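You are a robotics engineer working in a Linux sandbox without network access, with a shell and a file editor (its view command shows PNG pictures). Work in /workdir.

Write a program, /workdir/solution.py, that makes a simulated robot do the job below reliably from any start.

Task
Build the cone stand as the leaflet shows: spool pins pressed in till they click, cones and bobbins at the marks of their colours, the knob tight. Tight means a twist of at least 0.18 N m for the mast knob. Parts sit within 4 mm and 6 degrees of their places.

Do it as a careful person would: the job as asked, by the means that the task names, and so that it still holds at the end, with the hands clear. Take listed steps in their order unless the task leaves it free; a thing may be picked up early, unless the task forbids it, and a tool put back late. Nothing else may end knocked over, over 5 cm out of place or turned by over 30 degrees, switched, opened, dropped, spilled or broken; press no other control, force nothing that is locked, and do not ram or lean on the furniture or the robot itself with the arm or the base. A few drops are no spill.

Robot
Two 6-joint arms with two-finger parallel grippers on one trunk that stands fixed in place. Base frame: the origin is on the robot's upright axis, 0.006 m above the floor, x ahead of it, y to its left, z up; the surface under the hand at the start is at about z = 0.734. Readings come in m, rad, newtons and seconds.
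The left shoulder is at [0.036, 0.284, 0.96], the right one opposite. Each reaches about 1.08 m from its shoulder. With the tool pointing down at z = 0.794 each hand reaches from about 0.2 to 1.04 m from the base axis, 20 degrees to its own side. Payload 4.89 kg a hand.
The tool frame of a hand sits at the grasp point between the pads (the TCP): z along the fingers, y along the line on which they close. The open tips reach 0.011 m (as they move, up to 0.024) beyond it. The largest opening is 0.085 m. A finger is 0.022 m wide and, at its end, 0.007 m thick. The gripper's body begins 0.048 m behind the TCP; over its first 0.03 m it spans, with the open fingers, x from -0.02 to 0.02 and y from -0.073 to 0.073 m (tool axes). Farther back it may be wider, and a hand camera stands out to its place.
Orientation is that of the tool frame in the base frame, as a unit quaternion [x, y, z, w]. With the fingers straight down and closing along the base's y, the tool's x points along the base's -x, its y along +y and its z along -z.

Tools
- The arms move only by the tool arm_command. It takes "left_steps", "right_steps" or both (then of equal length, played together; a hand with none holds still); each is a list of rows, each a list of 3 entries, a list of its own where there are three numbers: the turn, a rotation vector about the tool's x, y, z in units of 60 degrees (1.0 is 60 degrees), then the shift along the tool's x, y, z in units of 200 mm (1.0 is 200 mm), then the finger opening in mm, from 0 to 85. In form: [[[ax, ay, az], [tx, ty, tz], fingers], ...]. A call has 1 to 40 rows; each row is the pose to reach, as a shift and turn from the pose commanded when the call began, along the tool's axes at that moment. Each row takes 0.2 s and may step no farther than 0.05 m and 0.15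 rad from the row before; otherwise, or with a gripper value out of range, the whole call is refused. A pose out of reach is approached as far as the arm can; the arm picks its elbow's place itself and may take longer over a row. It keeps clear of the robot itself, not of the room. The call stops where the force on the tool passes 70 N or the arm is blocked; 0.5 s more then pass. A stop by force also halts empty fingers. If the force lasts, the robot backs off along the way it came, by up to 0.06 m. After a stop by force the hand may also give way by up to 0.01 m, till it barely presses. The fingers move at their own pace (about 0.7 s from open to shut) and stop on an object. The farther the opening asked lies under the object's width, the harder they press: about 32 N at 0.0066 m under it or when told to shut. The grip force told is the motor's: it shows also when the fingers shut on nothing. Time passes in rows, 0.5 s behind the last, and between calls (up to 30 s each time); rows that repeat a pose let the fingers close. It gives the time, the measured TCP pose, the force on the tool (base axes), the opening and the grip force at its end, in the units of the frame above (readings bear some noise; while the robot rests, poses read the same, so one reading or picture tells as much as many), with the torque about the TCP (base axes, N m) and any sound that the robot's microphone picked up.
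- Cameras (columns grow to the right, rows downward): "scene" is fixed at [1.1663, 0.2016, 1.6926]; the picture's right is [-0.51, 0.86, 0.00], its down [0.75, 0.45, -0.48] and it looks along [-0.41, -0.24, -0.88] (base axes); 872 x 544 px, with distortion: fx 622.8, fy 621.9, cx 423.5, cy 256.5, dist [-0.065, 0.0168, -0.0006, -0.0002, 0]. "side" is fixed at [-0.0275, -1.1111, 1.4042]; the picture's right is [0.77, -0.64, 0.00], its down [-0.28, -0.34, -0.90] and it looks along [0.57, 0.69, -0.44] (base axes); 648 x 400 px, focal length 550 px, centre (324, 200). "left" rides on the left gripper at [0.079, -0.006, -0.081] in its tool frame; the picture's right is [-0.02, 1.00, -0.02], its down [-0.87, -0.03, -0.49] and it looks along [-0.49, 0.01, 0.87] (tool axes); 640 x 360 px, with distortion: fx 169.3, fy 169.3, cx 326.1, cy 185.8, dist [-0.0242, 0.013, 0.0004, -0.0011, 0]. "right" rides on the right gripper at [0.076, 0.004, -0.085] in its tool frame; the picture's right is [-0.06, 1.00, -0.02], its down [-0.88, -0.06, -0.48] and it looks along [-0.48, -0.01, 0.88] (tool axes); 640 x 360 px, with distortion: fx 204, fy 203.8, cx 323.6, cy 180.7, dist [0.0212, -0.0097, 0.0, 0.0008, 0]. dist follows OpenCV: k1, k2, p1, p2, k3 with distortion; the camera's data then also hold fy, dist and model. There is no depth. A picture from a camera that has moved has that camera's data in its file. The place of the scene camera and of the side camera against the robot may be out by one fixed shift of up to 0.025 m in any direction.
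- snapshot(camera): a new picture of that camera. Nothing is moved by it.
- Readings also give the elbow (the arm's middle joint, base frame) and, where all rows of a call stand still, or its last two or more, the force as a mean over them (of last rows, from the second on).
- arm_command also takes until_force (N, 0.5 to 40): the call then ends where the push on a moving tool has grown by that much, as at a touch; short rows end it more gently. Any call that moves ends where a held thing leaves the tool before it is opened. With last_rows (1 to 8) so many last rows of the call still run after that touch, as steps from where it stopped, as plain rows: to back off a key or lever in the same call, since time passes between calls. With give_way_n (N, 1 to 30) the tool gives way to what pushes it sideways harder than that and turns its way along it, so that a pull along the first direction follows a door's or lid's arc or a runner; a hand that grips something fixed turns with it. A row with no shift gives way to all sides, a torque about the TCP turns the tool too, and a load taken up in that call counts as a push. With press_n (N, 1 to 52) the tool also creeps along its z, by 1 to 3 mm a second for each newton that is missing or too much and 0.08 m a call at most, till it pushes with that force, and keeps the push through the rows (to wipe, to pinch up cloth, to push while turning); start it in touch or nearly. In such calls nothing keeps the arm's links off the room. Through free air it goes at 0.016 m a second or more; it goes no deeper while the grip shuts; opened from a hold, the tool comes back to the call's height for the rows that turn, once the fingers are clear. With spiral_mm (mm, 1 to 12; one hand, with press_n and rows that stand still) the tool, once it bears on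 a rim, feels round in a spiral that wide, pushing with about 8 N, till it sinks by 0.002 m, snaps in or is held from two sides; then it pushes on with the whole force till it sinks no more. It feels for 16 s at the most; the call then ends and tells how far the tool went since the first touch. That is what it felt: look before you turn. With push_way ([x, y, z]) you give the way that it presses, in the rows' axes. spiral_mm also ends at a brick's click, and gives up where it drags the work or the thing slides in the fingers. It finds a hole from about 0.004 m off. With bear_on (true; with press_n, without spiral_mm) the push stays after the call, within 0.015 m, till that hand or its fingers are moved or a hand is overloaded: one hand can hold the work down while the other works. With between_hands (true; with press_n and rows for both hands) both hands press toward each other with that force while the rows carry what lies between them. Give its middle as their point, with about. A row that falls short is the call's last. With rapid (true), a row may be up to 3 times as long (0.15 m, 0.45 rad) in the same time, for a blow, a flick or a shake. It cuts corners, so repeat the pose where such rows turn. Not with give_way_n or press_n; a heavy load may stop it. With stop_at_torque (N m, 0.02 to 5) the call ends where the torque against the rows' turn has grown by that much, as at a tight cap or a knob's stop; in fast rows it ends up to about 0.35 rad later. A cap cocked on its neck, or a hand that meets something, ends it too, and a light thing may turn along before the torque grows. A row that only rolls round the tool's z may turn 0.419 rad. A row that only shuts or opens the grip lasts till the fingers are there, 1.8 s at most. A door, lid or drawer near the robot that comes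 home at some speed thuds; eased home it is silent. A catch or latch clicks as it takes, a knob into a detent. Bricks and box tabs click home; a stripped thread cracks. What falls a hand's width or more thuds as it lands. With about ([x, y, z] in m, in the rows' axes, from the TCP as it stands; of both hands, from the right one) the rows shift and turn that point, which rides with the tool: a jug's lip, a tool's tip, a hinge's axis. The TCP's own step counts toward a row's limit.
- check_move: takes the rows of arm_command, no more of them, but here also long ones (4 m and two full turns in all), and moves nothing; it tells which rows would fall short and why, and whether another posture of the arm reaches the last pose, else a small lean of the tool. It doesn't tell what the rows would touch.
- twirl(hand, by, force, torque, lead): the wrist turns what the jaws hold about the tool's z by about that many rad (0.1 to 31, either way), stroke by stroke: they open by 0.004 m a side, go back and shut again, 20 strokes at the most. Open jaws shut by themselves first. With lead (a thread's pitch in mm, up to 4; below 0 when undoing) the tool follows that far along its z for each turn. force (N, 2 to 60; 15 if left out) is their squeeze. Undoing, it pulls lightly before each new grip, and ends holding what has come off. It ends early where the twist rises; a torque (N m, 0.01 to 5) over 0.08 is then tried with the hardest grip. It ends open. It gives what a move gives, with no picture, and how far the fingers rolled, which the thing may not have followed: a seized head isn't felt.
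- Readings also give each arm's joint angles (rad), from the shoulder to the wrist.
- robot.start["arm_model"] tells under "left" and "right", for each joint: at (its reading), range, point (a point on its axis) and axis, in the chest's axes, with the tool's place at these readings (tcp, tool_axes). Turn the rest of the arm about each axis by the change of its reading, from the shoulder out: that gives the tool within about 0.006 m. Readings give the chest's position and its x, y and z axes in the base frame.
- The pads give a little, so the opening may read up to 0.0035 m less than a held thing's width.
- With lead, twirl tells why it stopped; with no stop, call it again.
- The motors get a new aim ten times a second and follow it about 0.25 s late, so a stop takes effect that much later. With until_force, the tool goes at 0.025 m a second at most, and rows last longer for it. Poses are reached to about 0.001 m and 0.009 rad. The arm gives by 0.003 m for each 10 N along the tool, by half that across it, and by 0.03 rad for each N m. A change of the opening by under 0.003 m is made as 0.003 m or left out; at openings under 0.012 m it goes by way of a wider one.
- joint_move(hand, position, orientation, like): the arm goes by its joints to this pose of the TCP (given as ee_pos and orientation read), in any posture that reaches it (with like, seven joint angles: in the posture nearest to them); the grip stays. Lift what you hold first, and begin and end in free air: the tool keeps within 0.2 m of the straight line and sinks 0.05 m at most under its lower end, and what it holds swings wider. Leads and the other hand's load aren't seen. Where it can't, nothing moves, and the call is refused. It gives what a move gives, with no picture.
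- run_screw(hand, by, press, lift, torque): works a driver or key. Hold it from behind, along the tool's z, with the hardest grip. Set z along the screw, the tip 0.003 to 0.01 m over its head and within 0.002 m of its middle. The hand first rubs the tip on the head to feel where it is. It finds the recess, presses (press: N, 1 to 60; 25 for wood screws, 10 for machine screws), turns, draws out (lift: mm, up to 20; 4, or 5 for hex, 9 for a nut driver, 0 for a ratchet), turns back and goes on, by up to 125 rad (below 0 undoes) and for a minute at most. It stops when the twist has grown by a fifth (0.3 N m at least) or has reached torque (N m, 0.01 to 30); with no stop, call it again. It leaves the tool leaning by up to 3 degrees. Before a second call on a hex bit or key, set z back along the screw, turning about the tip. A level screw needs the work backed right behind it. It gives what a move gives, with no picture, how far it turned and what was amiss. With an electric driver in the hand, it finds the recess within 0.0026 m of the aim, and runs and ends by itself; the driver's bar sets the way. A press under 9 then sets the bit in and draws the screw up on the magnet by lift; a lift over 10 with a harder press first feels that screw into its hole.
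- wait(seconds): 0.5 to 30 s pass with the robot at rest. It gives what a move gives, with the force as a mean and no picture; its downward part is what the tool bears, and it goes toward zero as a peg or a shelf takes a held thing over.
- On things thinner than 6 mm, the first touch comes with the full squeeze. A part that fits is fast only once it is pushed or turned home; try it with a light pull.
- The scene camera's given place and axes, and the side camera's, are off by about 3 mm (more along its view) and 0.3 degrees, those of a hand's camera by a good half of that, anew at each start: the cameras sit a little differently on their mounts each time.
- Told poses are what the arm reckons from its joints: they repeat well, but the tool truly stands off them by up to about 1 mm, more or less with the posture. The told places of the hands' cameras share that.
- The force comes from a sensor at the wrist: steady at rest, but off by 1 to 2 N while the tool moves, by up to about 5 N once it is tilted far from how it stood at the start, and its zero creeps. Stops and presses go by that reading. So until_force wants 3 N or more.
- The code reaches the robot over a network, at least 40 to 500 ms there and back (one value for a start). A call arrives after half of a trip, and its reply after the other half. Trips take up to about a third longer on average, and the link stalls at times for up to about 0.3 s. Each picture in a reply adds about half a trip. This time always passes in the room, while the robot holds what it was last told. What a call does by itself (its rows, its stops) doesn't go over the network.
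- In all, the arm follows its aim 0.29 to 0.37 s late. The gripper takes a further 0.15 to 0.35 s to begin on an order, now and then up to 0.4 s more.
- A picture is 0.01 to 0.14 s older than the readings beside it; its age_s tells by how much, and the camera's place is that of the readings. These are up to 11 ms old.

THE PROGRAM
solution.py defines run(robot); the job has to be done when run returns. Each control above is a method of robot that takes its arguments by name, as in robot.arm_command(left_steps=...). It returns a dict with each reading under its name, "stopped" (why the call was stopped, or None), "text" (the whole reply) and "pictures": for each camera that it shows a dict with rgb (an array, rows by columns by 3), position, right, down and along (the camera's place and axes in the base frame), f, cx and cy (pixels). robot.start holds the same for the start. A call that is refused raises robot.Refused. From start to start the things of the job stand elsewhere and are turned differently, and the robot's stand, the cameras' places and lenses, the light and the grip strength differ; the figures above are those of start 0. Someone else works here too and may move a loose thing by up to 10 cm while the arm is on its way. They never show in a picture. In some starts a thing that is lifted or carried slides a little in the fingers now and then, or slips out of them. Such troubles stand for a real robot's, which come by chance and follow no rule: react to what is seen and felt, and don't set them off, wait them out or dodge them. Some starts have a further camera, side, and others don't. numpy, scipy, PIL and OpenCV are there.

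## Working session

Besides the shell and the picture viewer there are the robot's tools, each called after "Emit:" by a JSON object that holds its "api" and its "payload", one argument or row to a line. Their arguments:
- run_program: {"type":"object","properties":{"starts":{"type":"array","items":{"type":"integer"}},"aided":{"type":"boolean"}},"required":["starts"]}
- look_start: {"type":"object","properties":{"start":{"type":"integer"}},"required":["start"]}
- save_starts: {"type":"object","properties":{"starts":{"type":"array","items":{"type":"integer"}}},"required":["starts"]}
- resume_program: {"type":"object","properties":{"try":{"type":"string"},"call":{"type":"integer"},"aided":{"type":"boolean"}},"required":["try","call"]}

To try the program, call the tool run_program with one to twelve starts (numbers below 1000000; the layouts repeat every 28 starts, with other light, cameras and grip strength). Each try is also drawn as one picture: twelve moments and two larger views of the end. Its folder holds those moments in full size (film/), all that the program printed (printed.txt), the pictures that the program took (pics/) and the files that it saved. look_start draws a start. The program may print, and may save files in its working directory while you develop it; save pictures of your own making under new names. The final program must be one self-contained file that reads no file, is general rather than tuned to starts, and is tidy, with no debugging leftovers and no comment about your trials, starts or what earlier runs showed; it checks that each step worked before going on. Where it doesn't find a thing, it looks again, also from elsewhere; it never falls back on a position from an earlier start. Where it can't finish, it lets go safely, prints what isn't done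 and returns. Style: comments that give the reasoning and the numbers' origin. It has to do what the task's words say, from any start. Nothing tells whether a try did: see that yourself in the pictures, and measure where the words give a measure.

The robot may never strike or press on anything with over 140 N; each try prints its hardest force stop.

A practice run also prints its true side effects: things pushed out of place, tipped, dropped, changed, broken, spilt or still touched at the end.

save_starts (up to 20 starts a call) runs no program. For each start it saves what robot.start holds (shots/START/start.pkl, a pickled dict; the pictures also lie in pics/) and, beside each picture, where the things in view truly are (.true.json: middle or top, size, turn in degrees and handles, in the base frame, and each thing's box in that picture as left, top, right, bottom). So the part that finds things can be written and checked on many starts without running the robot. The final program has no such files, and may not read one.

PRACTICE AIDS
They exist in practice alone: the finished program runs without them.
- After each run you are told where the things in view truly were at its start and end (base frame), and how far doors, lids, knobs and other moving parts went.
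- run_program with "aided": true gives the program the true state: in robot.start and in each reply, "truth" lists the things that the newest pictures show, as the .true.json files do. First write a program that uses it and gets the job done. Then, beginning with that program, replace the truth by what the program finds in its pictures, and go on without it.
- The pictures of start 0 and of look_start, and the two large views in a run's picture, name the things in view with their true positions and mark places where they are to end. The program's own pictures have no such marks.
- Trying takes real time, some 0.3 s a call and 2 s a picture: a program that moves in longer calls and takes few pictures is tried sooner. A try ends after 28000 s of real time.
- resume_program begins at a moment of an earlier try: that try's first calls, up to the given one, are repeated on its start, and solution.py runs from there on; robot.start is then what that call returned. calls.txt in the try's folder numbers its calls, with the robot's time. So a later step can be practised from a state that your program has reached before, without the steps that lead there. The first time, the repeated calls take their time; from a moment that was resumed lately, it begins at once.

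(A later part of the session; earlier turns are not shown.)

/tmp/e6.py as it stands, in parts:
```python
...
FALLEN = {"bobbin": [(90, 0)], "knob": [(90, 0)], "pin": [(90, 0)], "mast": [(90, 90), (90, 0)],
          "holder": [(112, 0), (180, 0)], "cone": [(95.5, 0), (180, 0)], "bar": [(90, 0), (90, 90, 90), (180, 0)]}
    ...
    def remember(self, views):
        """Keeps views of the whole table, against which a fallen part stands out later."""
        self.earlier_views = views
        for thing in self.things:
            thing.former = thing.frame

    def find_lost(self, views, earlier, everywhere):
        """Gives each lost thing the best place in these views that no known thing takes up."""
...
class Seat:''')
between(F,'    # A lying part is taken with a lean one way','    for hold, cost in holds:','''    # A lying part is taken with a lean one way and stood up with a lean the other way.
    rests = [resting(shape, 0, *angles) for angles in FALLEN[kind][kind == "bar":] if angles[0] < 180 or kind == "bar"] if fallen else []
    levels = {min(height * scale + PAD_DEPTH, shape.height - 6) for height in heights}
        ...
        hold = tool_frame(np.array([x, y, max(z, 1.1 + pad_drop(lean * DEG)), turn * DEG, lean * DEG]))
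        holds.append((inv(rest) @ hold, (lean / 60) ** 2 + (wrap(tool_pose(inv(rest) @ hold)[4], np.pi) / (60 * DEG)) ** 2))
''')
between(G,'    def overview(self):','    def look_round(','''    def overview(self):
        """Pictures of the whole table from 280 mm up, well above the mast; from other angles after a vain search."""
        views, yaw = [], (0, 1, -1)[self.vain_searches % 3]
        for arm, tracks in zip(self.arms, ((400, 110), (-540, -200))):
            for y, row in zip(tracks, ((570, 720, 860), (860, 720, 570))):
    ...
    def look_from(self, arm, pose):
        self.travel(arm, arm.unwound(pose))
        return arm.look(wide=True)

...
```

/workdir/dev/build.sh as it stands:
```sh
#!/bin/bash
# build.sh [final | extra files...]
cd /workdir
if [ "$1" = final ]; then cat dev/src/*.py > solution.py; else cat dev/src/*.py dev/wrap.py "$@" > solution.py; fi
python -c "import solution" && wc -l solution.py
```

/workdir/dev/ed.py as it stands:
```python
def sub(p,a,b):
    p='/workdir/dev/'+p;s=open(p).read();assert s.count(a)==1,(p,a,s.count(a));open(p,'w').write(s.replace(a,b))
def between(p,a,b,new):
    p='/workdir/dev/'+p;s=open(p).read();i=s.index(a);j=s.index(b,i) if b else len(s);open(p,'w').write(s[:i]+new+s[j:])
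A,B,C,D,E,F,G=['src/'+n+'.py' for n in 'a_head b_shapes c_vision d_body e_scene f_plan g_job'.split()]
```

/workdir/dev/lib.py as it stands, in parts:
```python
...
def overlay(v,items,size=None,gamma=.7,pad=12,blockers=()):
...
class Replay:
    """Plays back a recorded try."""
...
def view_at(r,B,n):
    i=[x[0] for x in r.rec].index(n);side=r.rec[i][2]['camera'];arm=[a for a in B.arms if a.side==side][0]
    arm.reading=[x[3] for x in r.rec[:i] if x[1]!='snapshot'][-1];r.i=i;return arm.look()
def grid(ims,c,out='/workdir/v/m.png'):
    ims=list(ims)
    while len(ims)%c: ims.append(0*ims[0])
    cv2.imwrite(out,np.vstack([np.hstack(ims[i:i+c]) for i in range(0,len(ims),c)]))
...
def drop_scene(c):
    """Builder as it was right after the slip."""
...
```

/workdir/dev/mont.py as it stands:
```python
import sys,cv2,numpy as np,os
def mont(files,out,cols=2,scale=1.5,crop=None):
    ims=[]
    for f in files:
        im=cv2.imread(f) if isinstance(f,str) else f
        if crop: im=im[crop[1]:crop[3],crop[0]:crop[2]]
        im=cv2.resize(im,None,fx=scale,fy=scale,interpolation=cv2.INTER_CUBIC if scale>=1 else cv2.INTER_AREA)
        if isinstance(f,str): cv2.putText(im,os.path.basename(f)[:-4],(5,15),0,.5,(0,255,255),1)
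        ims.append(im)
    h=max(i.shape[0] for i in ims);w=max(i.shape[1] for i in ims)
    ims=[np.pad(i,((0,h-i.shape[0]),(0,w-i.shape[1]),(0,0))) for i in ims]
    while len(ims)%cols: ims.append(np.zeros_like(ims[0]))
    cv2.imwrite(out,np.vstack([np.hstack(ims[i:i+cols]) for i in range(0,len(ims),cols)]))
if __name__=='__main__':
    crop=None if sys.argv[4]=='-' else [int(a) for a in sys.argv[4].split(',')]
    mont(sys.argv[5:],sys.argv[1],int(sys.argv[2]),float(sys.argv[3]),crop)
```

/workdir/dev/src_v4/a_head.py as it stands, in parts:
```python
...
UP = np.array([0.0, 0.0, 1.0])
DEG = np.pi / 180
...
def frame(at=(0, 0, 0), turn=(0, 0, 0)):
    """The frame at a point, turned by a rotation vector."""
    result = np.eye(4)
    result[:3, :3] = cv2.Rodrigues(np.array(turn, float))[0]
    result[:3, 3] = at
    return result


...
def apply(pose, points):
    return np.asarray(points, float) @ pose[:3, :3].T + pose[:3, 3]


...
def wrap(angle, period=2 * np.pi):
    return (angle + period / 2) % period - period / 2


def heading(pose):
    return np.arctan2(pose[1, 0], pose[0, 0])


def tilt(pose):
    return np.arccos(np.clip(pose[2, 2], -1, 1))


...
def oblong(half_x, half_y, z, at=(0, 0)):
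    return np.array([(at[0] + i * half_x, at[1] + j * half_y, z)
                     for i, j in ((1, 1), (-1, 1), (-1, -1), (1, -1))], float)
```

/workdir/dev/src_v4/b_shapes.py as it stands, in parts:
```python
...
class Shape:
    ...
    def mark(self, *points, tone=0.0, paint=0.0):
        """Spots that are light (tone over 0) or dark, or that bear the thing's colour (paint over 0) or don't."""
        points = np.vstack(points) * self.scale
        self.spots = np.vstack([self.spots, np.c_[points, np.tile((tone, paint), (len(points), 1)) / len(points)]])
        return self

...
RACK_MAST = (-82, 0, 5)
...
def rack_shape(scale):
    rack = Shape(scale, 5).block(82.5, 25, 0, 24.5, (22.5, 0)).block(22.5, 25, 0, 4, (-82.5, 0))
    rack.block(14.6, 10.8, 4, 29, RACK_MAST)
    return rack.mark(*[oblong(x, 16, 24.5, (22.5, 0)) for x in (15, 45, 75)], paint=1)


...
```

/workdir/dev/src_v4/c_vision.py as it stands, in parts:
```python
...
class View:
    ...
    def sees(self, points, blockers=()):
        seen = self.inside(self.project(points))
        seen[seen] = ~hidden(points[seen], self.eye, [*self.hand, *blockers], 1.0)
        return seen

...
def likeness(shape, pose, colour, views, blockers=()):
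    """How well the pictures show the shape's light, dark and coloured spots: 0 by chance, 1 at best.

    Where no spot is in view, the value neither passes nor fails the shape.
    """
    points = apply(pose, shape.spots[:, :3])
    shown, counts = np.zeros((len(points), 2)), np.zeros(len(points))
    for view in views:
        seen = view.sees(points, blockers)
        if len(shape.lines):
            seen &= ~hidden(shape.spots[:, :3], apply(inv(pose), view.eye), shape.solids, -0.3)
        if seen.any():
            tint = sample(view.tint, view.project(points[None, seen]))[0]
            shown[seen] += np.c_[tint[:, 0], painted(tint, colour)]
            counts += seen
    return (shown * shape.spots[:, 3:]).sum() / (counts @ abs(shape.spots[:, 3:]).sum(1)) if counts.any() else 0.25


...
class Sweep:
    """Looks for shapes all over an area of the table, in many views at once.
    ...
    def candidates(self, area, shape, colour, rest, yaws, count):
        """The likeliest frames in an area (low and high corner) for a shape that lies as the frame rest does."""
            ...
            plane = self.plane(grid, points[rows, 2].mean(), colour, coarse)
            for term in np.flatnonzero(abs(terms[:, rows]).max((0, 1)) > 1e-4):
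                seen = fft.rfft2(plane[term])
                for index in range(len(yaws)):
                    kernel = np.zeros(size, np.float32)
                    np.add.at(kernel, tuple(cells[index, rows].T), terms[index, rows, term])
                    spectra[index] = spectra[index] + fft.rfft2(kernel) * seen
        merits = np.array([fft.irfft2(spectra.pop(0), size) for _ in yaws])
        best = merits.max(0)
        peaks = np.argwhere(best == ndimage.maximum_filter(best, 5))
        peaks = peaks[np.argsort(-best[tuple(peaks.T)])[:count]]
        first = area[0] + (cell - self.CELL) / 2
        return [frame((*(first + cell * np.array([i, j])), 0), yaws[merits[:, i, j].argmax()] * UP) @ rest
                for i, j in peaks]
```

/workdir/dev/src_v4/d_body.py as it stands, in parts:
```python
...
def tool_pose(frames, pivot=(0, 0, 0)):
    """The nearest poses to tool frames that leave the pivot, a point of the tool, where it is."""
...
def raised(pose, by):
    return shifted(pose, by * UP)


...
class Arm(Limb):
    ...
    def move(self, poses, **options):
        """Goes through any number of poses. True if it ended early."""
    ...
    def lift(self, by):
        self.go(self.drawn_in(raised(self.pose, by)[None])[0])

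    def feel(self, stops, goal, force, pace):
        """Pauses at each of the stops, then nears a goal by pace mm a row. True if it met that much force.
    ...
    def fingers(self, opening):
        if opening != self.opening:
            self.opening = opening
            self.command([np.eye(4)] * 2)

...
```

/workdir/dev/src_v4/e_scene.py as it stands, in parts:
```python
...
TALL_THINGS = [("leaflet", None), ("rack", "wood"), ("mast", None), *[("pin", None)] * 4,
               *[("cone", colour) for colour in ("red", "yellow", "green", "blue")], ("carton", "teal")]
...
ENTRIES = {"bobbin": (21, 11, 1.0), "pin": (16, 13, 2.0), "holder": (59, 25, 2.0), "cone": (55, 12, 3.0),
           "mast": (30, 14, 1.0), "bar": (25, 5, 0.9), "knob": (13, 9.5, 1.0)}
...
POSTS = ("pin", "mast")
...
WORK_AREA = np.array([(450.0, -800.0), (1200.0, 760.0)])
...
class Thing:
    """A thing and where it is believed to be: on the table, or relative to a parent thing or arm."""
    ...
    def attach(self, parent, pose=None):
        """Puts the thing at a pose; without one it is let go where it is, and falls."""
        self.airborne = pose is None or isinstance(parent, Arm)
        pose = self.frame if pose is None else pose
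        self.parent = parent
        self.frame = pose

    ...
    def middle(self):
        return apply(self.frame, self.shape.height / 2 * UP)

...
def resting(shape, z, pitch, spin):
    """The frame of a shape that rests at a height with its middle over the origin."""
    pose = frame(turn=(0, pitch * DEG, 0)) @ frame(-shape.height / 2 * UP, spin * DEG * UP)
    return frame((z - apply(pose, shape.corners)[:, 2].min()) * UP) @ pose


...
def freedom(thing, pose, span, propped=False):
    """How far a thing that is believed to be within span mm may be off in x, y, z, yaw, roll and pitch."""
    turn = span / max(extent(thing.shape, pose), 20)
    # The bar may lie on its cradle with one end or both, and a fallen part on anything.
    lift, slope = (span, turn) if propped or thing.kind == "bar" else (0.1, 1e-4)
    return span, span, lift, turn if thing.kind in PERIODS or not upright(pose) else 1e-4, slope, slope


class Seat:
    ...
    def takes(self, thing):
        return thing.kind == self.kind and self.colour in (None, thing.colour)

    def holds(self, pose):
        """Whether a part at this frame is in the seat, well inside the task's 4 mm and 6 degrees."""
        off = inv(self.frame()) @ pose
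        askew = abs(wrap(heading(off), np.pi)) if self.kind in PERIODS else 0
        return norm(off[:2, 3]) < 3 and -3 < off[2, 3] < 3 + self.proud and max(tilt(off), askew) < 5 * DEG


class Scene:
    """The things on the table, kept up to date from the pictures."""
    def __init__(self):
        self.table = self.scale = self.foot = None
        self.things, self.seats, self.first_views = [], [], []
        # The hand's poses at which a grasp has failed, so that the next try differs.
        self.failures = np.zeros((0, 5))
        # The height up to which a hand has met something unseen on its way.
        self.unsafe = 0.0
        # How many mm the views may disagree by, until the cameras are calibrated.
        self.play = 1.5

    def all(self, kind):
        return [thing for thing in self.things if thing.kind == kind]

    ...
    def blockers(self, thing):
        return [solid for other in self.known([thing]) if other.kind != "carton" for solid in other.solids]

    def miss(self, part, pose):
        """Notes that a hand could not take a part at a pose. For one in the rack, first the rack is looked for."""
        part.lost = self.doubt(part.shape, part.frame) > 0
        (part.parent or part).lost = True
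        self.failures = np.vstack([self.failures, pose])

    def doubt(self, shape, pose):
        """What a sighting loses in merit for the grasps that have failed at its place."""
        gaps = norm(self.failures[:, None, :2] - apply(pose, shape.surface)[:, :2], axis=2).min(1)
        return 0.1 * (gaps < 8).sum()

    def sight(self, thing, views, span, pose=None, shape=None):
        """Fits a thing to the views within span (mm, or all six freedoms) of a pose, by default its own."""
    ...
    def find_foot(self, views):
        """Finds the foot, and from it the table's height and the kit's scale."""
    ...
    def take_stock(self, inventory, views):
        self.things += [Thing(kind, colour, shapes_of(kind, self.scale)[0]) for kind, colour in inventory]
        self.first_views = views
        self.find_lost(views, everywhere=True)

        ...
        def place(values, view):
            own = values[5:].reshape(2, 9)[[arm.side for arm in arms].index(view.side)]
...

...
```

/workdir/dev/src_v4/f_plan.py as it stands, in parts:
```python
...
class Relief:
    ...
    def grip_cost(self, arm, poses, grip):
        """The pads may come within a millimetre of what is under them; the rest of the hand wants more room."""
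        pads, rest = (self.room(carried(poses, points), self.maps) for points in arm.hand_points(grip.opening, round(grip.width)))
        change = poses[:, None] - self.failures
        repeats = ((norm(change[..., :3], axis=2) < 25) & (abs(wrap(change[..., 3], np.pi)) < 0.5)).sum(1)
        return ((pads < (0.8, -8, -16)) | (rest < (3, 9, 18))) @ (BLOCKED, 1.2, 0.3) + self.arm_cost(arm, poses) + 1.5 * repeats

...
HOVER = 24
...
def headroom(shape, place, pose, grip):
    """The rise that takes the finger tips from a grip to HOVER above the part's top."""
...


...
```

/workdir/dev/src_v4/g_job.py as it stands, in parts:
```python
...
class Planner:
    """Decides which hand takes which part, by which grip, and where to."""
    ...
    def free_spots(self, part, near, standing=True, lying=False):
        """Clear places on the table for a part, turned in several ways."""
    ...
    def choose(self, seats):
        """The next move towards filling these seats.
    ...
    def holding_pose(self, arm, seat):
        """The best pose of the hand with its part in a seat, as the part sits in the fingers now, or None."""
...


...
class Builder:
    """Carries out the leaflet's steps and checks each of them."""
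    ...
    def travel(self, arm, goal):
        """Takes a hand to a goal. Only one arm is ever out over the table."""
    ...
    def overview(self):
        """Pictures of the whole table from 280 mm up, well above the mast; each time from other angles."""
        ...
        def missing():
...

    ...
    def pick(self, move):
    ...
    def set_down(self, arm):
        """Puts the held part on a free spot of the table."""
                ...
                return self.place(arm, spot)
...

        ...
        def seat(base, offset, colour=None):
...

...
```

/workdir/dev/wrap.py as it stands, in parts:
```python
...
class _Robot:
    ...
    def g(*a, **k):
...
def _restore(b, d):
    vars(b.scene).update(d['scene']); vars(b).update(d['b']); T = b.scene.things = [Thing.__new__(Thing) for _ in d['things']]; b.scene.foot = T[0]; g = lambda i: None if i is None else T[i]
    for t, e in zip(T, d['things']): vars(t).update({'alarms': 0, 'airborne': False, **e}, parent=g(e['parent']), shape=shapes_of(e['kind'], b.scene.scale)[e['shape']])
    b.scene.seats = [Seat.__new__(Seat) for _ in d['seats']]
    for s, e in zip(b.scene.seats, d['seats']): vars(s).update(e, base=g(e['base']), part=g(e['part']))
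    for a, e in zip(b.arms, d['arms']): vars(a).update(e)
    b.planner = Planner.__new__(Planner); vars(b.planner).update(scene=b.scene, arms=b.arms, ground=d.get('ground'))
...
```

```bash
cd /workdir && python - <<'E'
s=open('/tmp/e6.py').read()
s=s.replace('''for angles in FALLEN[kind][kind == "bar":] if angles[0] < 180 or kind == "bar"] if fallen else []''','''for angles in FALLEN[kind] if fallen]''')
s=s.replace('''(lean / 60) ** 2 + (wrap(tool_pose(inv(rest) @ hold)[4], np.pi) / (60 * DEG)) ** 2))''','''(lean / 60) ** 2 + min((tool_pose(inv(rest) @ hold)[4] / (60 * DEG)) ** 2, 2)))''')
s=s.replace("""'''    def overview(self):
        \"\"\"Pictures of the whole table from 280 mm up, well above the mast; from other angles after a vain search.\"\"\"
        views, yaw = [], (0, 1, -1)[self.vain_searches % 3]
""","""'''    def overview(self, yaw):
        \"\"\"Pictures of the whole table from 280 mm up, well above the mast.\"\"\"
        views = []
""")
s+='''
sub(G,"        self.overviews = self.jams = 0\\n","        # Each search of the whole table looks from other angles.\\n        self.search_yaws = itertools.cycle((0, 1, -1))\\n        self.jams = 0\\n")
sub(G,"scene, wide = self.scene, self.overview()","scene, wide = self.scene, self.overview(next(self.search_yaws))")
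sub(G,"        self.planner = Planner(scene, self.arms)\\n","        scene.remember(wide)\\n        self.planner = Planner(scene, self.arms)\\n")
sub(G,"""                scene.find_lost(views, everywhere=False)
        if missing():
            scene.find_lost(self.overview(), everywhere=True)
""","""                # The nearest of the earlier pictures are taken again, so that what has changed stands out.
                nearest = sorted(scene.earlier_views, key=lambda view: norm(view.eye - place) + 1000 * ~view.sees(place[None])[0])
                earlier = [view for view in scene.earlier_views if view in nearest[:7] and thing.kind in ENTRIES]
                views += [self.look_from(self.arms[view.side == "right"], tool_pose(view.tool)) for view in earlier]
                scene.find_lost(views, earlier, everywhere=False)
        if missing():
            scene.find_lost(self.overview(next(self.search_yaws)), scene.earlier_views, everywhere=True)
""")
sub(G,"""            # What has fallen into its seat stays there.
            if not seat.part and seat.takes(part) and seat.holds(part.frame):""","""            # What has fallen into its seat stays there; only the mast is put in anew, to feel that it is home.
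            if not seat.part and seat.takes(part) and seat.holds(part.frame) and part.kind != "mast":""")
between(G,'    def set_down(','    # ------------------------------------------------------------ the leaflet',"""    def set_down(self, arm):
        \\"\\"\\"Stands the held part on a free spot of the table, or else puts it back.\\"\\"\\"
        for spot in self.planner.free_spots(arm.held, arm.pose, arm.held.kind not in POSTS):
            if self.planner.holding_pose(arm, spot) is not None:
                return self.place(arm, spot)
        return self.put_back(arm)

    def put_back(self, arm):
        \\"\\"\\"Lowers the held part where it was taken, till it bears on something, and lets go.\\"\\"\\"
        part, pose = arm.held, self.move.pose
        self.travel(arm, raised(pose, 2 * HOVER))
        arm.feel([], raised(pose, -10), 5, 2)
        arm.held, part.lost = None, True
        part.attach(None, part.frame)
        self.scene.miss(part, pose)
        arm.fingers(arm.grip.opening)
        arm.lift(headroom(part.shape, part.frame, arm.pose, arm.grip))

""")
sub(G,"""        \\"\\"\\"Sets down whatever is still held and takes both hands away from the table.\\"\\"\\"
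        for arm in self.arms:
            if arm.held:
                self.set_down(arm)""","""        \\"\\"\\"Puts back whatever is still held and takes both hands away from the table.\\"\\"\\"
        for arm in self.arms:
            if arm.held:
                self.put_back(arm)""")
sub(G,"""        arm.held, arm.grip = move.part, move.grip
""","""        arm.held, arm.grip, self.move = move.part, move.grip, move._replace(pose=pose)
""")
sub(G,"""            self.move = self.planner.choose(empty)
            self.jams = 0
            self.pick(self.move)
""","""            self.jams = 0
            self.pick(self.planner.choose(empty))
""")
sub('lib.py',"S.first_views=[view_at(r,B,n) for n in sorted(r.files)[:12]]","S.earlier_views=[view_at(r,B,n) for n in sorted(r.files)[:12]]")
sub('lib.py',"    part.attach(None,told_tool","    part.former=part.frame\\n    part.attach(None,told_tool")
sub('wrap.py',"'first_views'","'earlier_views'")
'''
open('/tmp/e6.py','w').write(s)
E
python /tmp/e6.py && dev/build.sh && cat > dev/fallen.py <<'E'
# offline check of Scene.find_lost on the drop dataset
exec(open('/workdir/dev/lib.py').read())
from multiprocessing import Pool
C=pickle.load(open('/tmp/drops.pkl','rb'))
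def go(i):
    c=C[i];r,B,t=drop_scene(c);S=B.scene;V=[view_at(r,B,n) for n in c['close']];W=[view_at(r,B,n) for n in c['extra']];t0=time.process_time()
    pl=np.r_[t.middle[:2],S.table];near=sorted(range(12),key=lambda k:norm(S.earlier_views[k].eye-pl)+1000*~S.earlier_views[k].sees(pl[None])[0])[:7]
    W0=[S.earlier_views[k] for k in near];W=[W[k] for k in near] if W else [];G=[];st=S.staleness
    S.staleness=lambda t,x,e:(G.append((x,st(t,x,e))),G[-1][1])[1]
    S.find_lost(V+W,W0,False);G.sort(key=lambda g:g[1]-g[0].merit)
    e=lambda x:norm(apply(x.frame,t.shape.height/2*UP)-1e3*np.array(c['truth']['centre'])) if c['truth'] else -1
    f=lambda g:'%.2f-%.2f e%.1f t%.0f'%(g[0].merit,g[1],e(g[0]),tilt(g[0].frame)/DEG)
    oth=[g for g in G if norm(apply(g[0].frame-G[0][0].frame,t.shape.height/2*UP))>12 or abs(abs(g[0].frame[2,2])-abs(G[0][0].frame[2,2]))>.4][:1]
    return '%d %s t%s W%d %s: %s | %s | cpu %.0f'%(i,t.kind,c['truth'] and c['truth']['tilt'],len(W),'LOST'*t.lost,' '.join(map(f,G[:1])),' '.join(map(f,oth)),time.process_time()-t0)
I=[i for k in sys.argv[1:] for i,c in enumerate(C) if k in (c['kind'],str(i))]
with Pool(2) as p:
    for x in p.imap(go,I): print(x,flush=True)
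E
cp /tmp/drops.pkl dev/drops.pkl; sleep 500; cat /tmp/sv.txt
```

```text
2262 solution.py
014_start73 n10  minag 0.52 cpu 87 
014_start74 n10  minag 0.60 cpu 118 mast:LOST
014_start75 n10  minag 0.49 cpu 73 
014_start76 n10  minag 0.46 cpu 79 
014_start77 n10  minag 0.52 cpu 79 
014_start78 n10  minag 0.56 cpu 79 
014_start79 n10  minag 0.50 cpu 80 
014_start80 n10  minag 0.47 cpu 66 
014_start83 n10  minag 0.55 cpu 74 
014_start94 n10  minag 0.48 cpu 80 
013_start65 n10  minag 0.50 cpu 73 
013_start66 n10  minag 0.47 cpu 72 
013_start67 n10  minag 0.44 cpu 78 
013_start68 n10  minag 0.52 cpu 78 
013_start69 n10  minag 0.49 cpu 80 
013_start70 n10  minag 0.52 cpu 78 
```

```bash
cd /workdir && export OMP_NUM_THREADS=1; head -5 runs/014_start74/log.txt | cut -c1-500; python - <<'E'
exec(open('/workdir/dev/lib.py').read())
S,wide,close,T=pickle.load(open('/tmp/sv/014_start74.pkl','rb'))
print([t for t in T if 'mast' in t['name'] or 'pin' in t['name']])
rack,=S.all('rack');m,=S.all('mast');P=rack.frame@frame(S.scale*np.array(RACK_MAST));print(P[:3,3],heading(P)/DEG,S.table,S.sight(m,wide,.7,P)[:2],S.sight(rack,wide,.7)[:2])
vs=sorted(wide,key=lambda v:norm(v.eye-rack.middle))[:4]
grid([overlay(v,[(rack.shape,rack.frame)],(480,360),pad=40) for v in vs],2)
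E
```

```text
[0 0s] /workdir/runs/014_start74 2 True
[26 33s] things leaflet [1045. -112.  741.]; rack [ 938. -376.  741.]; mast LOST; pin [-2.6 -3.4  0.3] tilt 0; pin [-3.3 -3.2  0.3] tilt 0; pin [-3.1 -2.9  0.3] tilt 0; pin [ -9.9 -43.7   0.3] tilt 0; red cone [-1.9 -1.6  1. ] tilt 0; yellow cone [-2.9 -1.4  1. ] tilt 0; green cone [-1.7 -1.7  1. ] tilt 0; blue cone [-2.  -1.8  1. ] tilt 0; carton [1278.  506.  741.]; cpu 98
[52 103s] things mast [106.8 287.6 -78.9] tilt 0; cpu 116
[77 174s] CAL table 739.7 scale 1.0378 (array([1.42, 0.6 , 0.95]), array([-1.93,  0.87, -0.53]), array([0.56, 0.03, 1.05])) (array([-1.71,  0.77, -1.49]), array([ 2.28, -2.25,  1.01]), array([ 0.65, -0.01,  1.11]))
[77 174s] things foot [-0.7 -0.2 -0.4] tilt 0; leaflet [1047. -115.  740.]; rack [ 939. -378.  740.]; mast [103.8 289.  -80.5] tilt 0; pin [-0.8 -5.6 -1.1] tilt 0; pin [-1.5 -5.5 -1.1] tilt 0; pin [-1.3 -5.5 -1.1] tilt 0; pin [ -8.1 -46.4  -1.1] tilt 0; red cone [-0.3 -0.3 -0.4] tilt 0; yellow cone [-0.4 -0.2 -0.4] tilt 0; green cone [-0.3 -0.7 -0.4] tilt 0; blue cone [-0.1 -0.6 -0.4] tilt 0; carton [1278.  506.  740.]; cpu 121
[{'name': 'guide mast', 'centre': [0.918, -0.508, 0.844], 'size': [0.019, 0.01, 0.197], 'yaw': 81.0, 'tilt': 0, 'foot_top_z': [0.746, 0.943]}, {'name': 'spool pin', 'centre': [0.946, -0.337, 0.785], 'size': [0.008, 0.008, 0.078], 'yaw': 124.0, 'tilt': 0, 'foot_top_z': [0.746, 0.824]}, {'name': 'spool pin', 'centre': [0.94, -0.378, 0.785], 'size': [0.008, 0.008, 0.078], 'yaw': -9.0, 'tilt': 0, 'foot_top_z': [0.746, 0.824]}, {'name': 'spool pin', 'centre': [0.933, -0.419, 0.785], 'size': [0.008, 0.008, 0.078], 'yaw': 117.0, 'tilt': 0, 'foot_top_z': [0.746, 0.824]}]
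[ 953.17 -294.46  744.96] -99.37863186249764 739.7241983472626 (np.float64(0.1659811684944122), 3.128016257558163) (np.float64(0.6467525865934189), 6.461005838384074)
```

View /workdir/v/m.png

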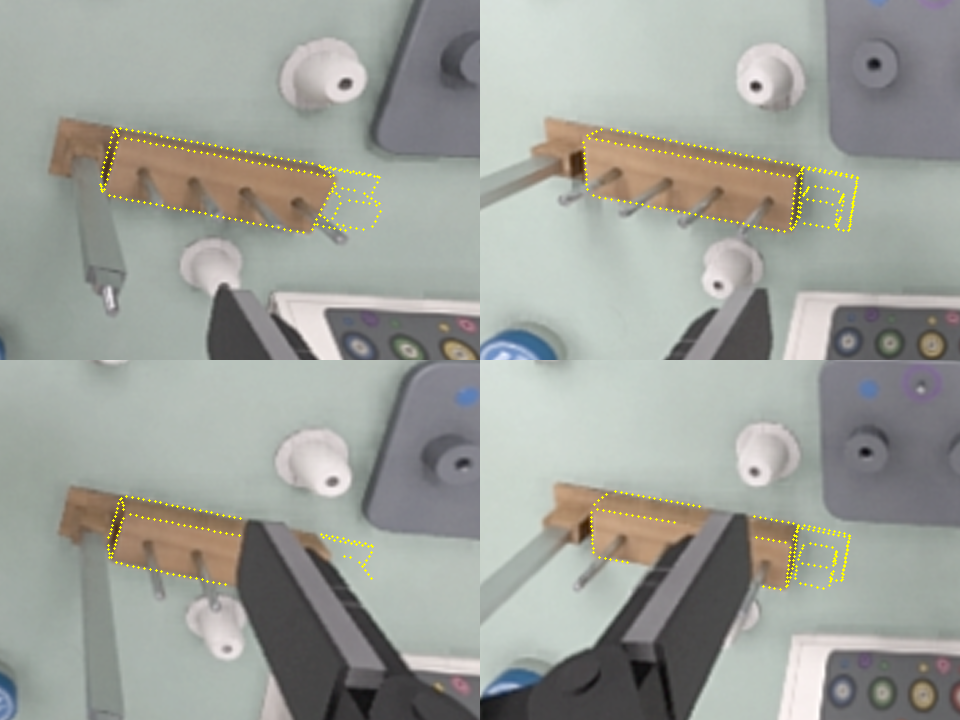

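```bash
cd /workdir && export OMP_NUM_THREADS=1; cat > /tmp/rk.py <<'E'
exec(open('/workdir/dev/lib.py').read())
ims=[]
for f in sorted(glob.glob('/tmp/sv/01[34]*.pkl')):
    S,wide,close,T=pickle.load(open(f,'rb'));S.play=1.5
    rack,=S.all('rack');rack.shape=rack_shape(S.scale)
    for t in S.things:
        if t.kind not in('foot','leaflet'): t.lost=True
    P=rack.frame;Q=P@frame((45*S.scale,0,0),np.pi*UP);a,b=[S.sight(rack,wide,3,X) for X in (P,Q)]
    print(f[-10:-4],'%.2f %.2f'%(a.merit,b.merit),'like %.2f %.2f'%tuple(likeness(rack.shape,x.frame,'wood',wide) for x in (a,b)))
    if '74' in f or '73' in f:
        vs=sorted(wide+close,key=lambda v:norm(v.eye-rack.middle))[:2];ims+=[overlay(v,[(rack.shape,(b if '74' in f else a).frame)],(480,300),pad=10) for v in vs]
grid(ims,2)
E
python /tmp/rk.py
```

```text
tart65 0.87 0.63 like 0.78 0.78
tart66 0.84 0.63 like 0.79 0.79
tart67 0.88 0.78 like 0.77 0.77
tart68 0.82 0.67 like 0.73 0.73
tart69 0.89 0.64 like 0.77 0.77
tart70 0.87 0.68 like 0.81 0.80
tart71 0.86 0.66 like 0.81 0.80
tart72 0.87 0.66 like 0.80 0.80
tart73 0.88 0.62 like 0.78 0.78
tart74 0.64 0.88 like 0.79 0.79
tart75 0.83 0.59 like 0.78 0.78
tart76 0.82 0.62 like 0.78 0.79
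tart77 0.86 0.66 like 0.80 0.80
tart78 0.87 0.66 like 0.80 0.80
tart79 0.90 0.66 like 0.74 0.74
tart80 0.83 0.60 like 0.81 0.81
tart83 0.91 0.75 like 0.70 0.70
tart94 0.84 0.67 like 0.78 0.78
```

View /workdir/v/m.png

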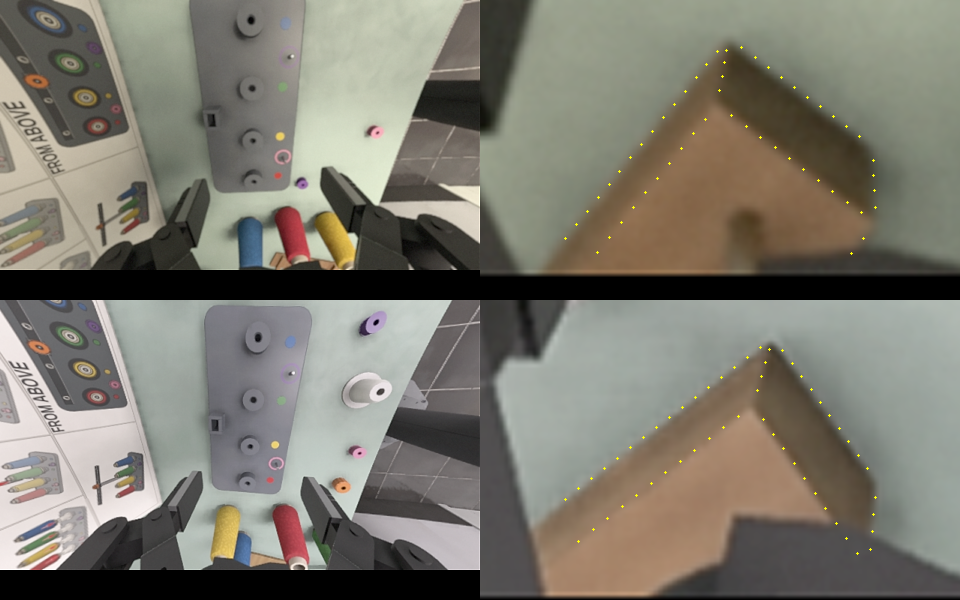

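```bash
cd /workdir && export OMP_NUM_THREADS=1; cat > /tmp/rk2.py <<'E'
exec(open('/workdir/dev/lib.py').read())
r=Replay('014_start74');B=Builder(r);S=B.scene;wide=[view_at(r,B,n) for n in sorted(r.files)[:12]]
S.find_foot(wide);S.take_stock(TALL_THINGS[:1],wide);print(S.table,S.scale)
rack=Thing('rack','wood',rack_shape(S.scale));sw=Sweep(wide);rest=resting(rack.shape,S.table,0,0)
for P in S.candidates(rack,wide,sw,WORK_AREA,rack.shape,rest,360):
    x=S.sight(rack,wide,3,P);y=S.sight(rack,wide,3,x.frame);print(P[:2,3],round(heading(P)/DEG),'%.2f'%x.merit,x.frame[:2,3],round(heading(x.frame)/DEG),'%.2f'%y.merit,y.frame[:2,3])
E
python /tmp/rk2.py
```

```text
Traceback (most recent call last):
  File "/tmp/rk2.py", line 3, in <module>
    S.find_foot(wide);S.take_stock(TALL_THINGS[:1],wide);print(S.table,S.scale)
                      ~~~~~~~~~~~~^^^^^^^^^^^^^^^^^^^^^^
  File "/workdir/dev/src/e_scene.py", line 220, in take_stock
    self.find_lost(views, [], everywhere=True)
    ~~~~~~~~~~~~~~^^^^^^^^^^^^^^^^^^^^^^^^^^^^
  File "/workdir/dev/src/e_scene.py", line 234, in find_lost
    area = self.area_for(thing, everywhere)
  File "/workdir/dev/src/e_scene.py", line 255, in area_for
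    rack, = self.all("rack")
    ^^^^^
ValueError: not enough values to unpack (expected 1, got 0)
```

```bash
cd /workdir && export OMP_NUM_THREADS=1; sed -i 's/TALL_THINGS\[:1\],wide);/TALL_THINGS[:2],wide);S.things[2].lost=True;/' /tmp/rk2.py; python /tmp/rk2.py
```

```text
741.3930283146638 1.0325064856171853
[ 939. -375.] -101 0.59 [ 937.43 -376.24] -99 0.59 [ 937.34 -376.29]
[ 931. -411.] -101 0.57 [ 931.4  -410.77] -99 0.57 [ 931.45 -410.64]
[719. 297.] -11 0.37 [719.79 297.7 ] -11 0.37 [720.08 297.88]
[735. 285.] -7 0.33 [736.78 291.68] -10 0.36 [736.99 292.74]
[763. 289.] 169 0.38 [761.64 289.8 ] 168 0.38 [761.52 290.04]
[783. 285.] 176 0.34 [782.46 282.74] 177 0.34 [782.35 282.41]
[727. 265.] 11 0.28 [726.02 267.13] 12 0.29 [725.38 267.43]
[687. 257.] 14 0.28 [685.51 256.6 ] 15 0.28 [685.2  256.54]
[775. 313.] -166 0.22 [774.51 314.4 ] -165 0.22 [774.06 314.87]
[647. 289.] 0 0.25 [647.03 291.93] 0 0.25 [646.81 292.5 ]
[1003. -347.] 173 0.18 [1006.83 -345.21] 174 0.18 [1010.63 -344.74]
[ 863. -331.] -7 0.20 [ 862.5  -332.34] -8 0.20 [ 862.87 -332.55]
```

```bash
cd /workdir && export OMP_NUM_THREADS=1; python - <<'E'
exec(open('/workdir/dev/ed.py').read())
between(C,'        best = merits.max(0)',None,'''        peaks = np.argwhere(merits == ndimage.maximum_filter(merits, (len(yaws) // 3 + 1, 5, 5), mode="wrap"))
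        peaks = peaks[np.argsort(-merits[tuple(peaks.T)])[:count]]
        first = area[0] + (cell - self.CELL) / 2
        return [frame((*(first + cell * peak[1:]), 0), yaws[peak[0]] * UP) @ rest for peak in peaks]


''')
sub(B,'''    return rack.mark(*[oblong(x, 16, 24.5, (22.5, 0)) for x in (15, 45, 75)], paint=1)''','''    rack.mark(oblong(17, 19, 4, RACK_MAST), paint=0.5)
    return rack.mark(*[oblong(x, 16, 24.5, (22.5, 0)) for x in (15, 45, 75)], paint=1)''')
E
tail -c 200 dev/src/c_vision.py | cat -A | tail -4; head -c 100 dev/src/d_body.py; tail -c 60 dev/src/b_shapes.py | cat -A; python /tmp/rk2.py | head -4; (timeout 3000 python dev/fallen.py bar mast holder bobbin cone knob pin > /tmp/fallen.txt 2>&1 &); sleep 480; cat /tmp/fallen.txt
```

```text
        first = area[0] + (cell - self.CELL) / 2$
        return [frame((*(first + cell * peak[1:]), 0), yaws[peak[0]] * UP) @ rest for peak in peaks]$
$
$
# ---------------------------------------------------------------- the robot's body
# A hand's pose ambda s: carton_shape()}$
    return [makers[kind](scale)]$
$
$
741.5792483710497 1.0325583655815538
[ 931. -419.] -101 0.58 [ 929.95 -419.74] -99 0.58 [ 929.72 -420.24]
[ 931. -419.] 79 0.78 [ 929.4  -421.77] 80 0.78 [ 929.25 -422.09]
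[ 935. -387.] -101 0.57 [ 936.69 -378.37] -99 0.58 [ 936.96 -376.9 ]
8 bar t90 W7 : 0.59-0.00 e1.8 t178 | 0.50-0.03 e258.3 t178 | cpu 67
38 bar t0 W7 : 0.91-0.00 e1.0 t2 | 0.67-0.00 e79.1 t1 | cpu 76
53 bar t175 W7 : 0.74-0.00 e1.5 t176 | 0.59-0.00 e15.5 t176 | cpu 65
62 bar t104 W7 : 0.61-0.00 e3.3 t174 | 0.48-0.00 e55.6 t177 | cpu 58
69 bar t173 W7 : 0.75-0.00 e1.3 t176 | 0.64-0.00 e20.8 t175 | cpu 72
7 mast t0 W7 : 0.71-0.00 e0.4 t0 | 0.47-0.00 e16.3 t0 | cpu 83
16 mast t90 W7 : 0.72-0.03 e181.5 t90 | 0.68-0.00 e164.9 t90 | cpu 115
20 mast t0 W7 : 0.72-0.00 e0.9 t0 | 0.59-0.00 e12.2 t0 | cpu 62
26 mast t95 W7 : 0.73-0.00 e0.5 t96 | 0.65-0.00 e17.5 t96 | cpu 112
37 mast t0 W7 LOST:  |  | cpu 63
```

```bash
cd /workdir && export OMP_NUM_THREADS=1; cat > /tmp/b1.py <<'E'
exec(open('/workdir/dev/lib.py').read())
C=pickle.load(open('/tmp/drops.pkl','rb'));ims=[]
for i in (8,62):
    c=C[i];r,B,t=drop_scene(c);S=B.scene;V=[view_at(r,B,n) for n in c['close']];W=[view_at(r,B,n) for n in c['extra']];print(c['truth'],c['drift'],S.table)
    m=1e3*np.array(c['truth']['centre']);best=[]
    for ang in [(90,90,90),(90,90,-90),(180,0),(0,0)]:
      for sl in (-.06,0,.06):
        P=frame(turn=c['truth']['yaw']*DEG*UP)@resting(t.shape,0,*ang,slope=sl);P=frame(m-apply(P,t.shape.height/2*UP))@P
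        x=S.sight(t,V+W,freedom(t,P,3,True),P);x=S.sight(t,V+W,freedom(t,P,3,True),x.frame);best.append(x)
        print(ang,sl,'%.2f like %.2f'%(x.merit,likeness(t.shape,x.frame,None,V+W,S.blockers(t))),round(tilt(x.frame)/DEG),apply(x.frame,t.shape.height/2*UP)-m)
    x=max(best[:6],key=lambda x:x.merit)
    ims+=[overlay(v,[(t.shape,x.frame)],(450,330),pad=5) for v in V]
grid(ims,3)
E
python /tmp/b1.py
```

```text
{'name': 'thread guide bar', 'centre': [0.805, 0.234, 0.75], 'size': [0.263, 0.019, 0.012], 'yaw': -16.0, 'tilt': 90, 'foot_top_z': [0.74, 0.76]} 0.0 740.3117862475088
(90, 90, 90) -0.06 0.20 like -0.06 87 [ 0.24 -0.22 -0.21]
(90, 90, 90) 0 0.20 like -0.05 87 [ 0.23 -0.25 -0.19]
(90, 90, 90) 0.06 0.20 like -0.05 87 [ 0.24 -0.24 -0.21]
(90, 90, -90) -0.06 0.21 like 0.02 98 [ 0.48  0.54 -0.62]
(90, 90, -90) 0 0.21 like 0.02 98 [ 0.45  0.55 -0.61]
(90, 90, -90) 0.06 0.21 like 0.02 98 [ 0.46  0.53 -0.6 ]
(180, 0) -0.06 0.48 like 0.25 175 [ 0.73  1.16 -0.57]
(180, 0) 0 0.48 like 0.25 174 [ 0.75  1.21 -0.63]
(180, 0) 0.06 0.48 like 0.25 178 [ 0.78  1.38 -0.52]
(0, 0) -0.06 0.06 like -0.00 5 [ 0.31  1.07 -0.01]
(0, 0) 0 0.06 like 0.01 3 [0.32 1.09 0.06]
(0, 0) 0.06 0.06 like 0.00 4 [0.36 1.04 0.11]
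{'name': 'thread guide bar', 'centre': [0.828, 0.167, 0.758], 'size': [0.26, 0.019, 0.012], 'yaw': -32.0, 'tilt': 104, 'foot_top_z': [0.74, 0.777]} 0.0 742.0952598314805
(90, 90, 90) -0.06 0.39 like 0.11 95 [ 0.66  0.44 -0.94]
(90, 90, 90) 0 0.38 like 0.11 94 [ 0.7   0.49 -1.  ]
(90, 90, 90) 0.06 0.15 like 0.02 92 [ 1.15  1.07 -1.92]
(90, 90, -90) -0.06 0.15 like 0.00 85 [ 1.01  0.92 -1.36]
(90, 90, -90) 0 0.15 like 0.00 86 [ 1.03  0.89 -1.37]
(90, 90, -90) 0.06 0.14 like 0.00 87 [ 1.13  0.96 -1.52]
(180, 0) -0.06 0.49 like 0.25 171 [ 1.35  1.13 -2.43]
(180, 0) 0 0.49 like 0.25 171 [ 1.3   1.12 -2.36]
(180, 0) 0.06 0.48 like 0.25 171 [ 1.27  1.19 -2.44]
(0, 0) -0.06 0.05 like 0.02 6 [ 1.09  0.99 -1.44]
(0, 0) 0 0.05 like 0.02 6 [ 1.12  1.07 -1.51]
(0, 0) 0.06 0.00 like -0.04 8 [ 0.76  1.63 -3.6 ]
```

View /workdir/v/m.png

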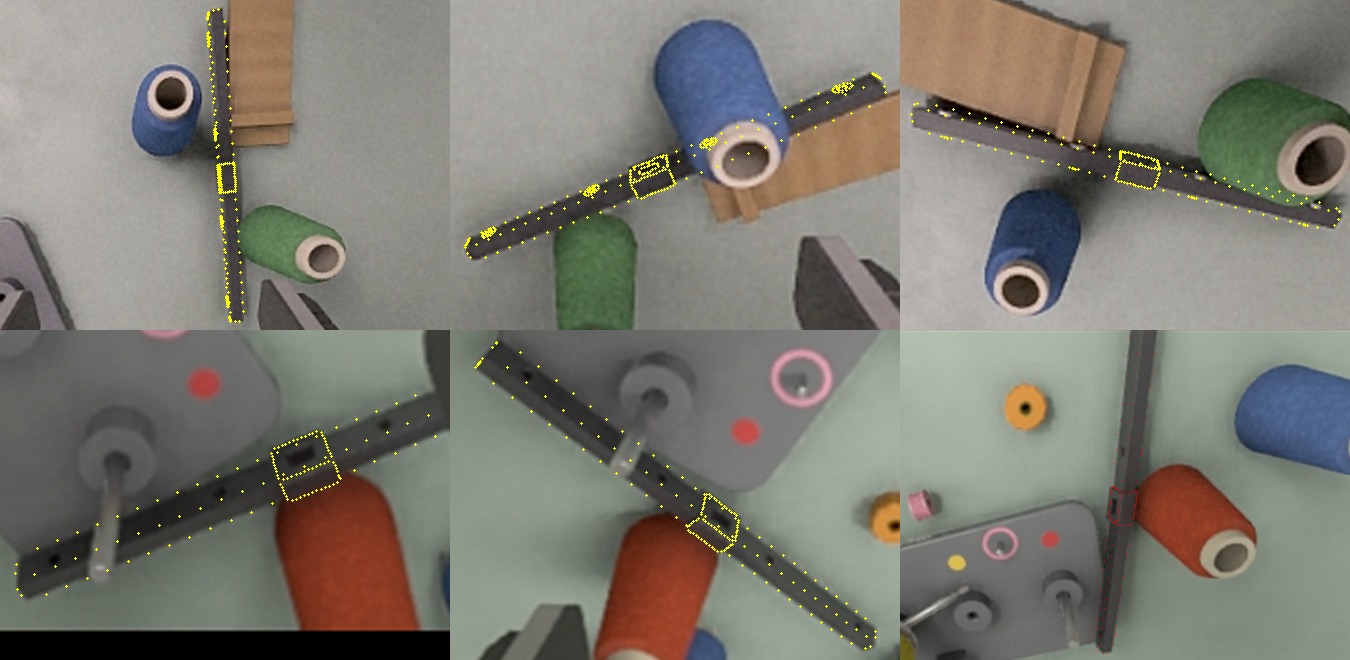

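```bash
cd /workdir && export OMP_NUM_THREADS=1; python - <<'E'
exec(open('/workdir/dev/ed.py').read())
sub(C,'''    Where no spot is in view, the value neither passes nor fails the shape.
''','''    Light and dark tell nothing on a shaded side. Without a spot to go by, the value neither passes nor fails the shape.
''')
sub(C,'''        seen = view.sees(points, blockers)
        if len(shape.lines):''','''        seen = view.sees(points, blockers) & ((shape.spots[:, 3] == 0) | (abs(pose[2, 2]) > 0.3))
        if len(shape.lines):''')
sub(E,'''        # The hand's poses at which a grasp has failed, so that the next try differs.
        self.failures = np.zeros((0, 5))''','''        # For each failed grasp the hand's pose and the part's supposed tilt, so that the next try differs.
        self.failures = np.zeros((0, 6))''')
sub(E,'np.vstack([self.failures, pose])','np.vstack([self.failures, (*pose, tilt(part.frame))])')
sub(E,'''for the grasps that have failed at its place."""''','''for the grasps that have failed on its like."""''')
sub(E,'return 0.1 * (gaps < 8).sum()','return 0.1 * ((gaps < 8) & (abs(self.failures[:, 5] - tilt(pose)) < 0.5)).sum()')
sub(F,'change = poses[:, None] - self.failures','change = poses[:, None] - self.failures[:, :5]')
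sub('wrap.py',"    vars(b.scene).update(d['scene']);","    vars(b.scene).update(d['scene']); b.scene.failures = np.pad(b.scene.failures, ((0, 0), (0, 6 - b.scene.failures.shape[1])));")
E
sleep 560; tail -n +11 /tmp/fallen.txt
```

```text
45 mast t0 W7 : 0.64-0.00 e0.5 t0 | 0.55-0.00 e13.5 t0 | cpu 91
48 mast t90 W7 : 0.82-0.00 e1.3 t90 | 0.77-0.00 e16.1 t90 | cpu 117
56 mast t90 W7 : 0.79-0.09 e1.4 t90 | 0.61-0.06 e22.8 t96 | cpu 88
6 holder t0 W0 : 0.94-0.00 e0.4 t0 | 0.48-0.00 e12.6 t137 | cpu 14
14 holder t26 W0 : 1.01-0.00 e0.6 t26 |  | cpu 14
15 holder t112 W0 : 0.89-0.00 e0.6 t112 | 0.49-0.00 e147.4 t180 | cpu 16
24 holder t0 W0 : 0.89-0.00 e1.0 t0 | 0.56-0.00 e12.6 t135 | cpu 14
25 holder t5 W0 : 0.77-0.00 e2.8 t0 | 0.46-0.00 e11.7 t135 | cpu 14
33 holder t0 W0 : 1.02-0.00 e0.6 t0 | 0.52-0.00 e131.5 t9 | cpu 19
34 holder t112 W0 LOST: 0.46-0.00 e8.8 t22 | 0.43-0.00 e100.7 t158 | cpu 13
42 holder t0 W0 : 0.92-0.00 e0.6 t0 | 0.54-0.00 e12.9 t136 | cpu 15
47 holder t22 W0 : 0.94-0.00 e0.6 t22 | 0.58-0.00 e20.2 t159 | cpu 17
54 holder t0 W0 : 0.88-0.00 e1.1 t0 | 0.50-0.00 e17.6 t139 | cpu 15
55 holder t0 W0 : 0.91-0.00 e0.7 t0 | 0.56-0.00 e12.8 t136 | cpu 13
59 holder t31 W0 : 0.91-0.00 e0.6 t32 | 0.61-0.02 e57.5 t180 | cpu 12
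60 holder t5 W0 : 0.94-0.00 e1.2 t6 | 0.93-0.00 e42.9 t0 | cpu 12
0 bobbin t180 W0 : 1.06-0.00 e0.7 t0 | 0.60-0.00 e4.7 t90 | cpu 4
10 bobbin tNone W0 : 1.07-0.00 e-1.0 t0 | 0.62-0.00 e-1.0 t90 | cpu 5
11 bobbin t0 W0 : 1.06-0.00 e0.6 t0 | 0.59-0.00 e5.3 t90 | cpu 4
17 bobbin t90 W0 : 0.74-0.00 e0.6 t90 | 0.67-0.00 e6.4 t0 | cpu 4
21 bobbin t0 W0 : 1.04-0.00 e0.5 t0 | 0.56-0.00 e5.9 t90 | cpu 3
27 bobbin t180 W0 : 0.91-0.00 e1.1 t0 | 0.49-0.00 e5.4 t90 | cpu 3
28 bobbin t0 W0 : 0.90-0.14 e0.6 t0 | 0.58-0.00 e13.5 t0 | cpu 4
49 bobbin t0 W0 : 0.74-0.10 e1.0 t0 | 0.57-0.00 e13.4 t0 | cpu 5
57 bobbin t90 W0 : 0.74-0.00 e0.2 t90 | 0.74-0.00 e104.2 t2 | cpu 5
64 bobbin t0 W0 : 1.05-0.00 e0.7 t0 | 0.62-0.00 e4.2 t90 | cpu 5
4 cone tNone W0 : 1.07-0.00 e-1.0 t0 | 0.51-0.00 e-1.0 t25 | cpu 33
5 cone t0 W0 : 1.04-0.00 e0.8 t0 | 0.70-0.00 e14.0 t21 | cpu 35
35 cone t0 W0 : 1.02-0.00 e0.6 t0 | 0.60-0.00 e12.6 t20 | cpu 34
36 cone t94 W0 : 0.90-0.00 e1.2 t95 | 0.63-0.00 e15.7 t84 | cpu 33
43 cone t94 W0 : 0.93-0.00 e1.2 t95 | 0.49-0.00 e11.9 t106 | cpu 26
44 cone t94 W0 : 0.83-0.00 e2.6 t95 | 0.62-0.00 e16.7 t95 | cpu 30
68 cone t94 W0 : 0.74-0.00 e1.0 t95 | 0.59-0.00 e34.0 t158 | cpu 23
9 knob tNone W0 : 1.10-0.00 e-1.0 t0 | 0.57-0.00 e-1.0 t90 | cpu 3
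13 knob tNone W0 : 1.14-0.00 e-1.0 t0 | 0.62-0.00 e-1.0 t108 | cpu 6
23 knob tNone W0 : 1.12-0.00 e-1.0 t0 | 0.59-0.00 e-1.0 t90 | cpu 4
32 knob tNone W0 : 1.09-0.00 e-1.0 t0 | 0.58-0.00 e-1.0 t90 | cpu 3
63 knob tNone W0 : 1.02-0.00 e-1.0 t1 | 0.67-0.00 e-1.0 t122 | cpu 3
70 knob tNone W0 : 1.07-0.00 e-1.0 t0 | 0.78-0.00 e-1.0 t122 | cpu 3
1 pin t0 W7 : 0.73-0.00 e2.9 t0 | 0.67-0.00 e15.5 t0 | cpu 24
2 pin t0 W7 : 0.79-0.00 e2.3 t0 | 0.72-0.00 e24.2 t0 | cpu 27
3 pin tNone W7 : 0.73-0.00 e-1.0 t0 | 0.70-0.00 e-1.0 t90 | cpu 23
12 pin tNone W7 LOST: 0.62-0.26 e-1.0 t90 | 0.79-0.43 e-1.0 t90 | cpu 20
18 pin t90 W7 : 0.63-0.00 e1.4 t90 | 0.59-0.00 e12.2 t106 | cpu 28
19 pin tNone W7 : 0.68-0.00 e-1.0 t90 | 0.65-0.00 e-1.0 t90 | cpu 31
22 pin tNone W7 : 0.65-0.00 e-1.0 t90 | 0.57-0.00 e-1.0 t90 | cpu 21
29 pin t106 W7 : 0.66-0.00 e1.4 t75 | 0.71-0.34 e150.4 t105 | cpu 16
30 pin t0 W7 : 0.90-0.00 e0.8 t0 | 0.65-0.00 e119.0 t105 | cpu 25
31 pin tNone W7 : 0.78-0.00 e-1.0 t90 | 0.69-0.00 e-1.0 t90 | cpu 25
39 pin t0 W7 : 0.66-0.00 e1.4 t0 | 0.59-0.00 e12.6 t0 | cpu 20
40 pin t90 W7 : 0.78-0.00 e40.3 t75 | 0.76-0.00 e1.9 t90 | cpu 21
41 pin t177 W0 : 0.79-0.00 e50.1 t105 | 0.68-0.00 e62.3 t90 | cpu 10
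46 pin t69 W7 : 0.74-0.00 e1.5 t112 | 0.62-0.00 e17.1 t90 | cpu 19
50 pin t105 W7 : 0.59-0.00 e0.5 t105 | 0.52-0.00 e13.3 t90 | cpu 22
51 pin t103 W7 : 0.63-0.01 e1.9 t105 | 0.60-0.00 e19.2 t90 | cpu 23
52 pin tNone W7 : 0.60-0.00 e-1.0 t90 | 0.60-0.00 e-1.0 t105 | cpu 21
58 pin t1 W7 : 0.70-0.00 e0.3 t0 | 0.69-0.00 e25.9 t0 | cpu 22
61 pin t179 W0 : 0.73-0.00 e116.1 t74 | 0.66-0.00 e0.5 t0 | cpu 12
65 pin t90 W7 : 0.78-0.01 e1.1 t90 | 0.59-0.01 e13.6 t90 | cpu 26
66 pin t90 W7 : 0.87-0.05 e285.1 t90 | 0.69-0.00 e5.1 t90 | cpu 29
67 pin t90 W7 : 0.86-0.06 e112.9 t90 | 0.77-0.00 e1.1 t89 | cpu 28
```

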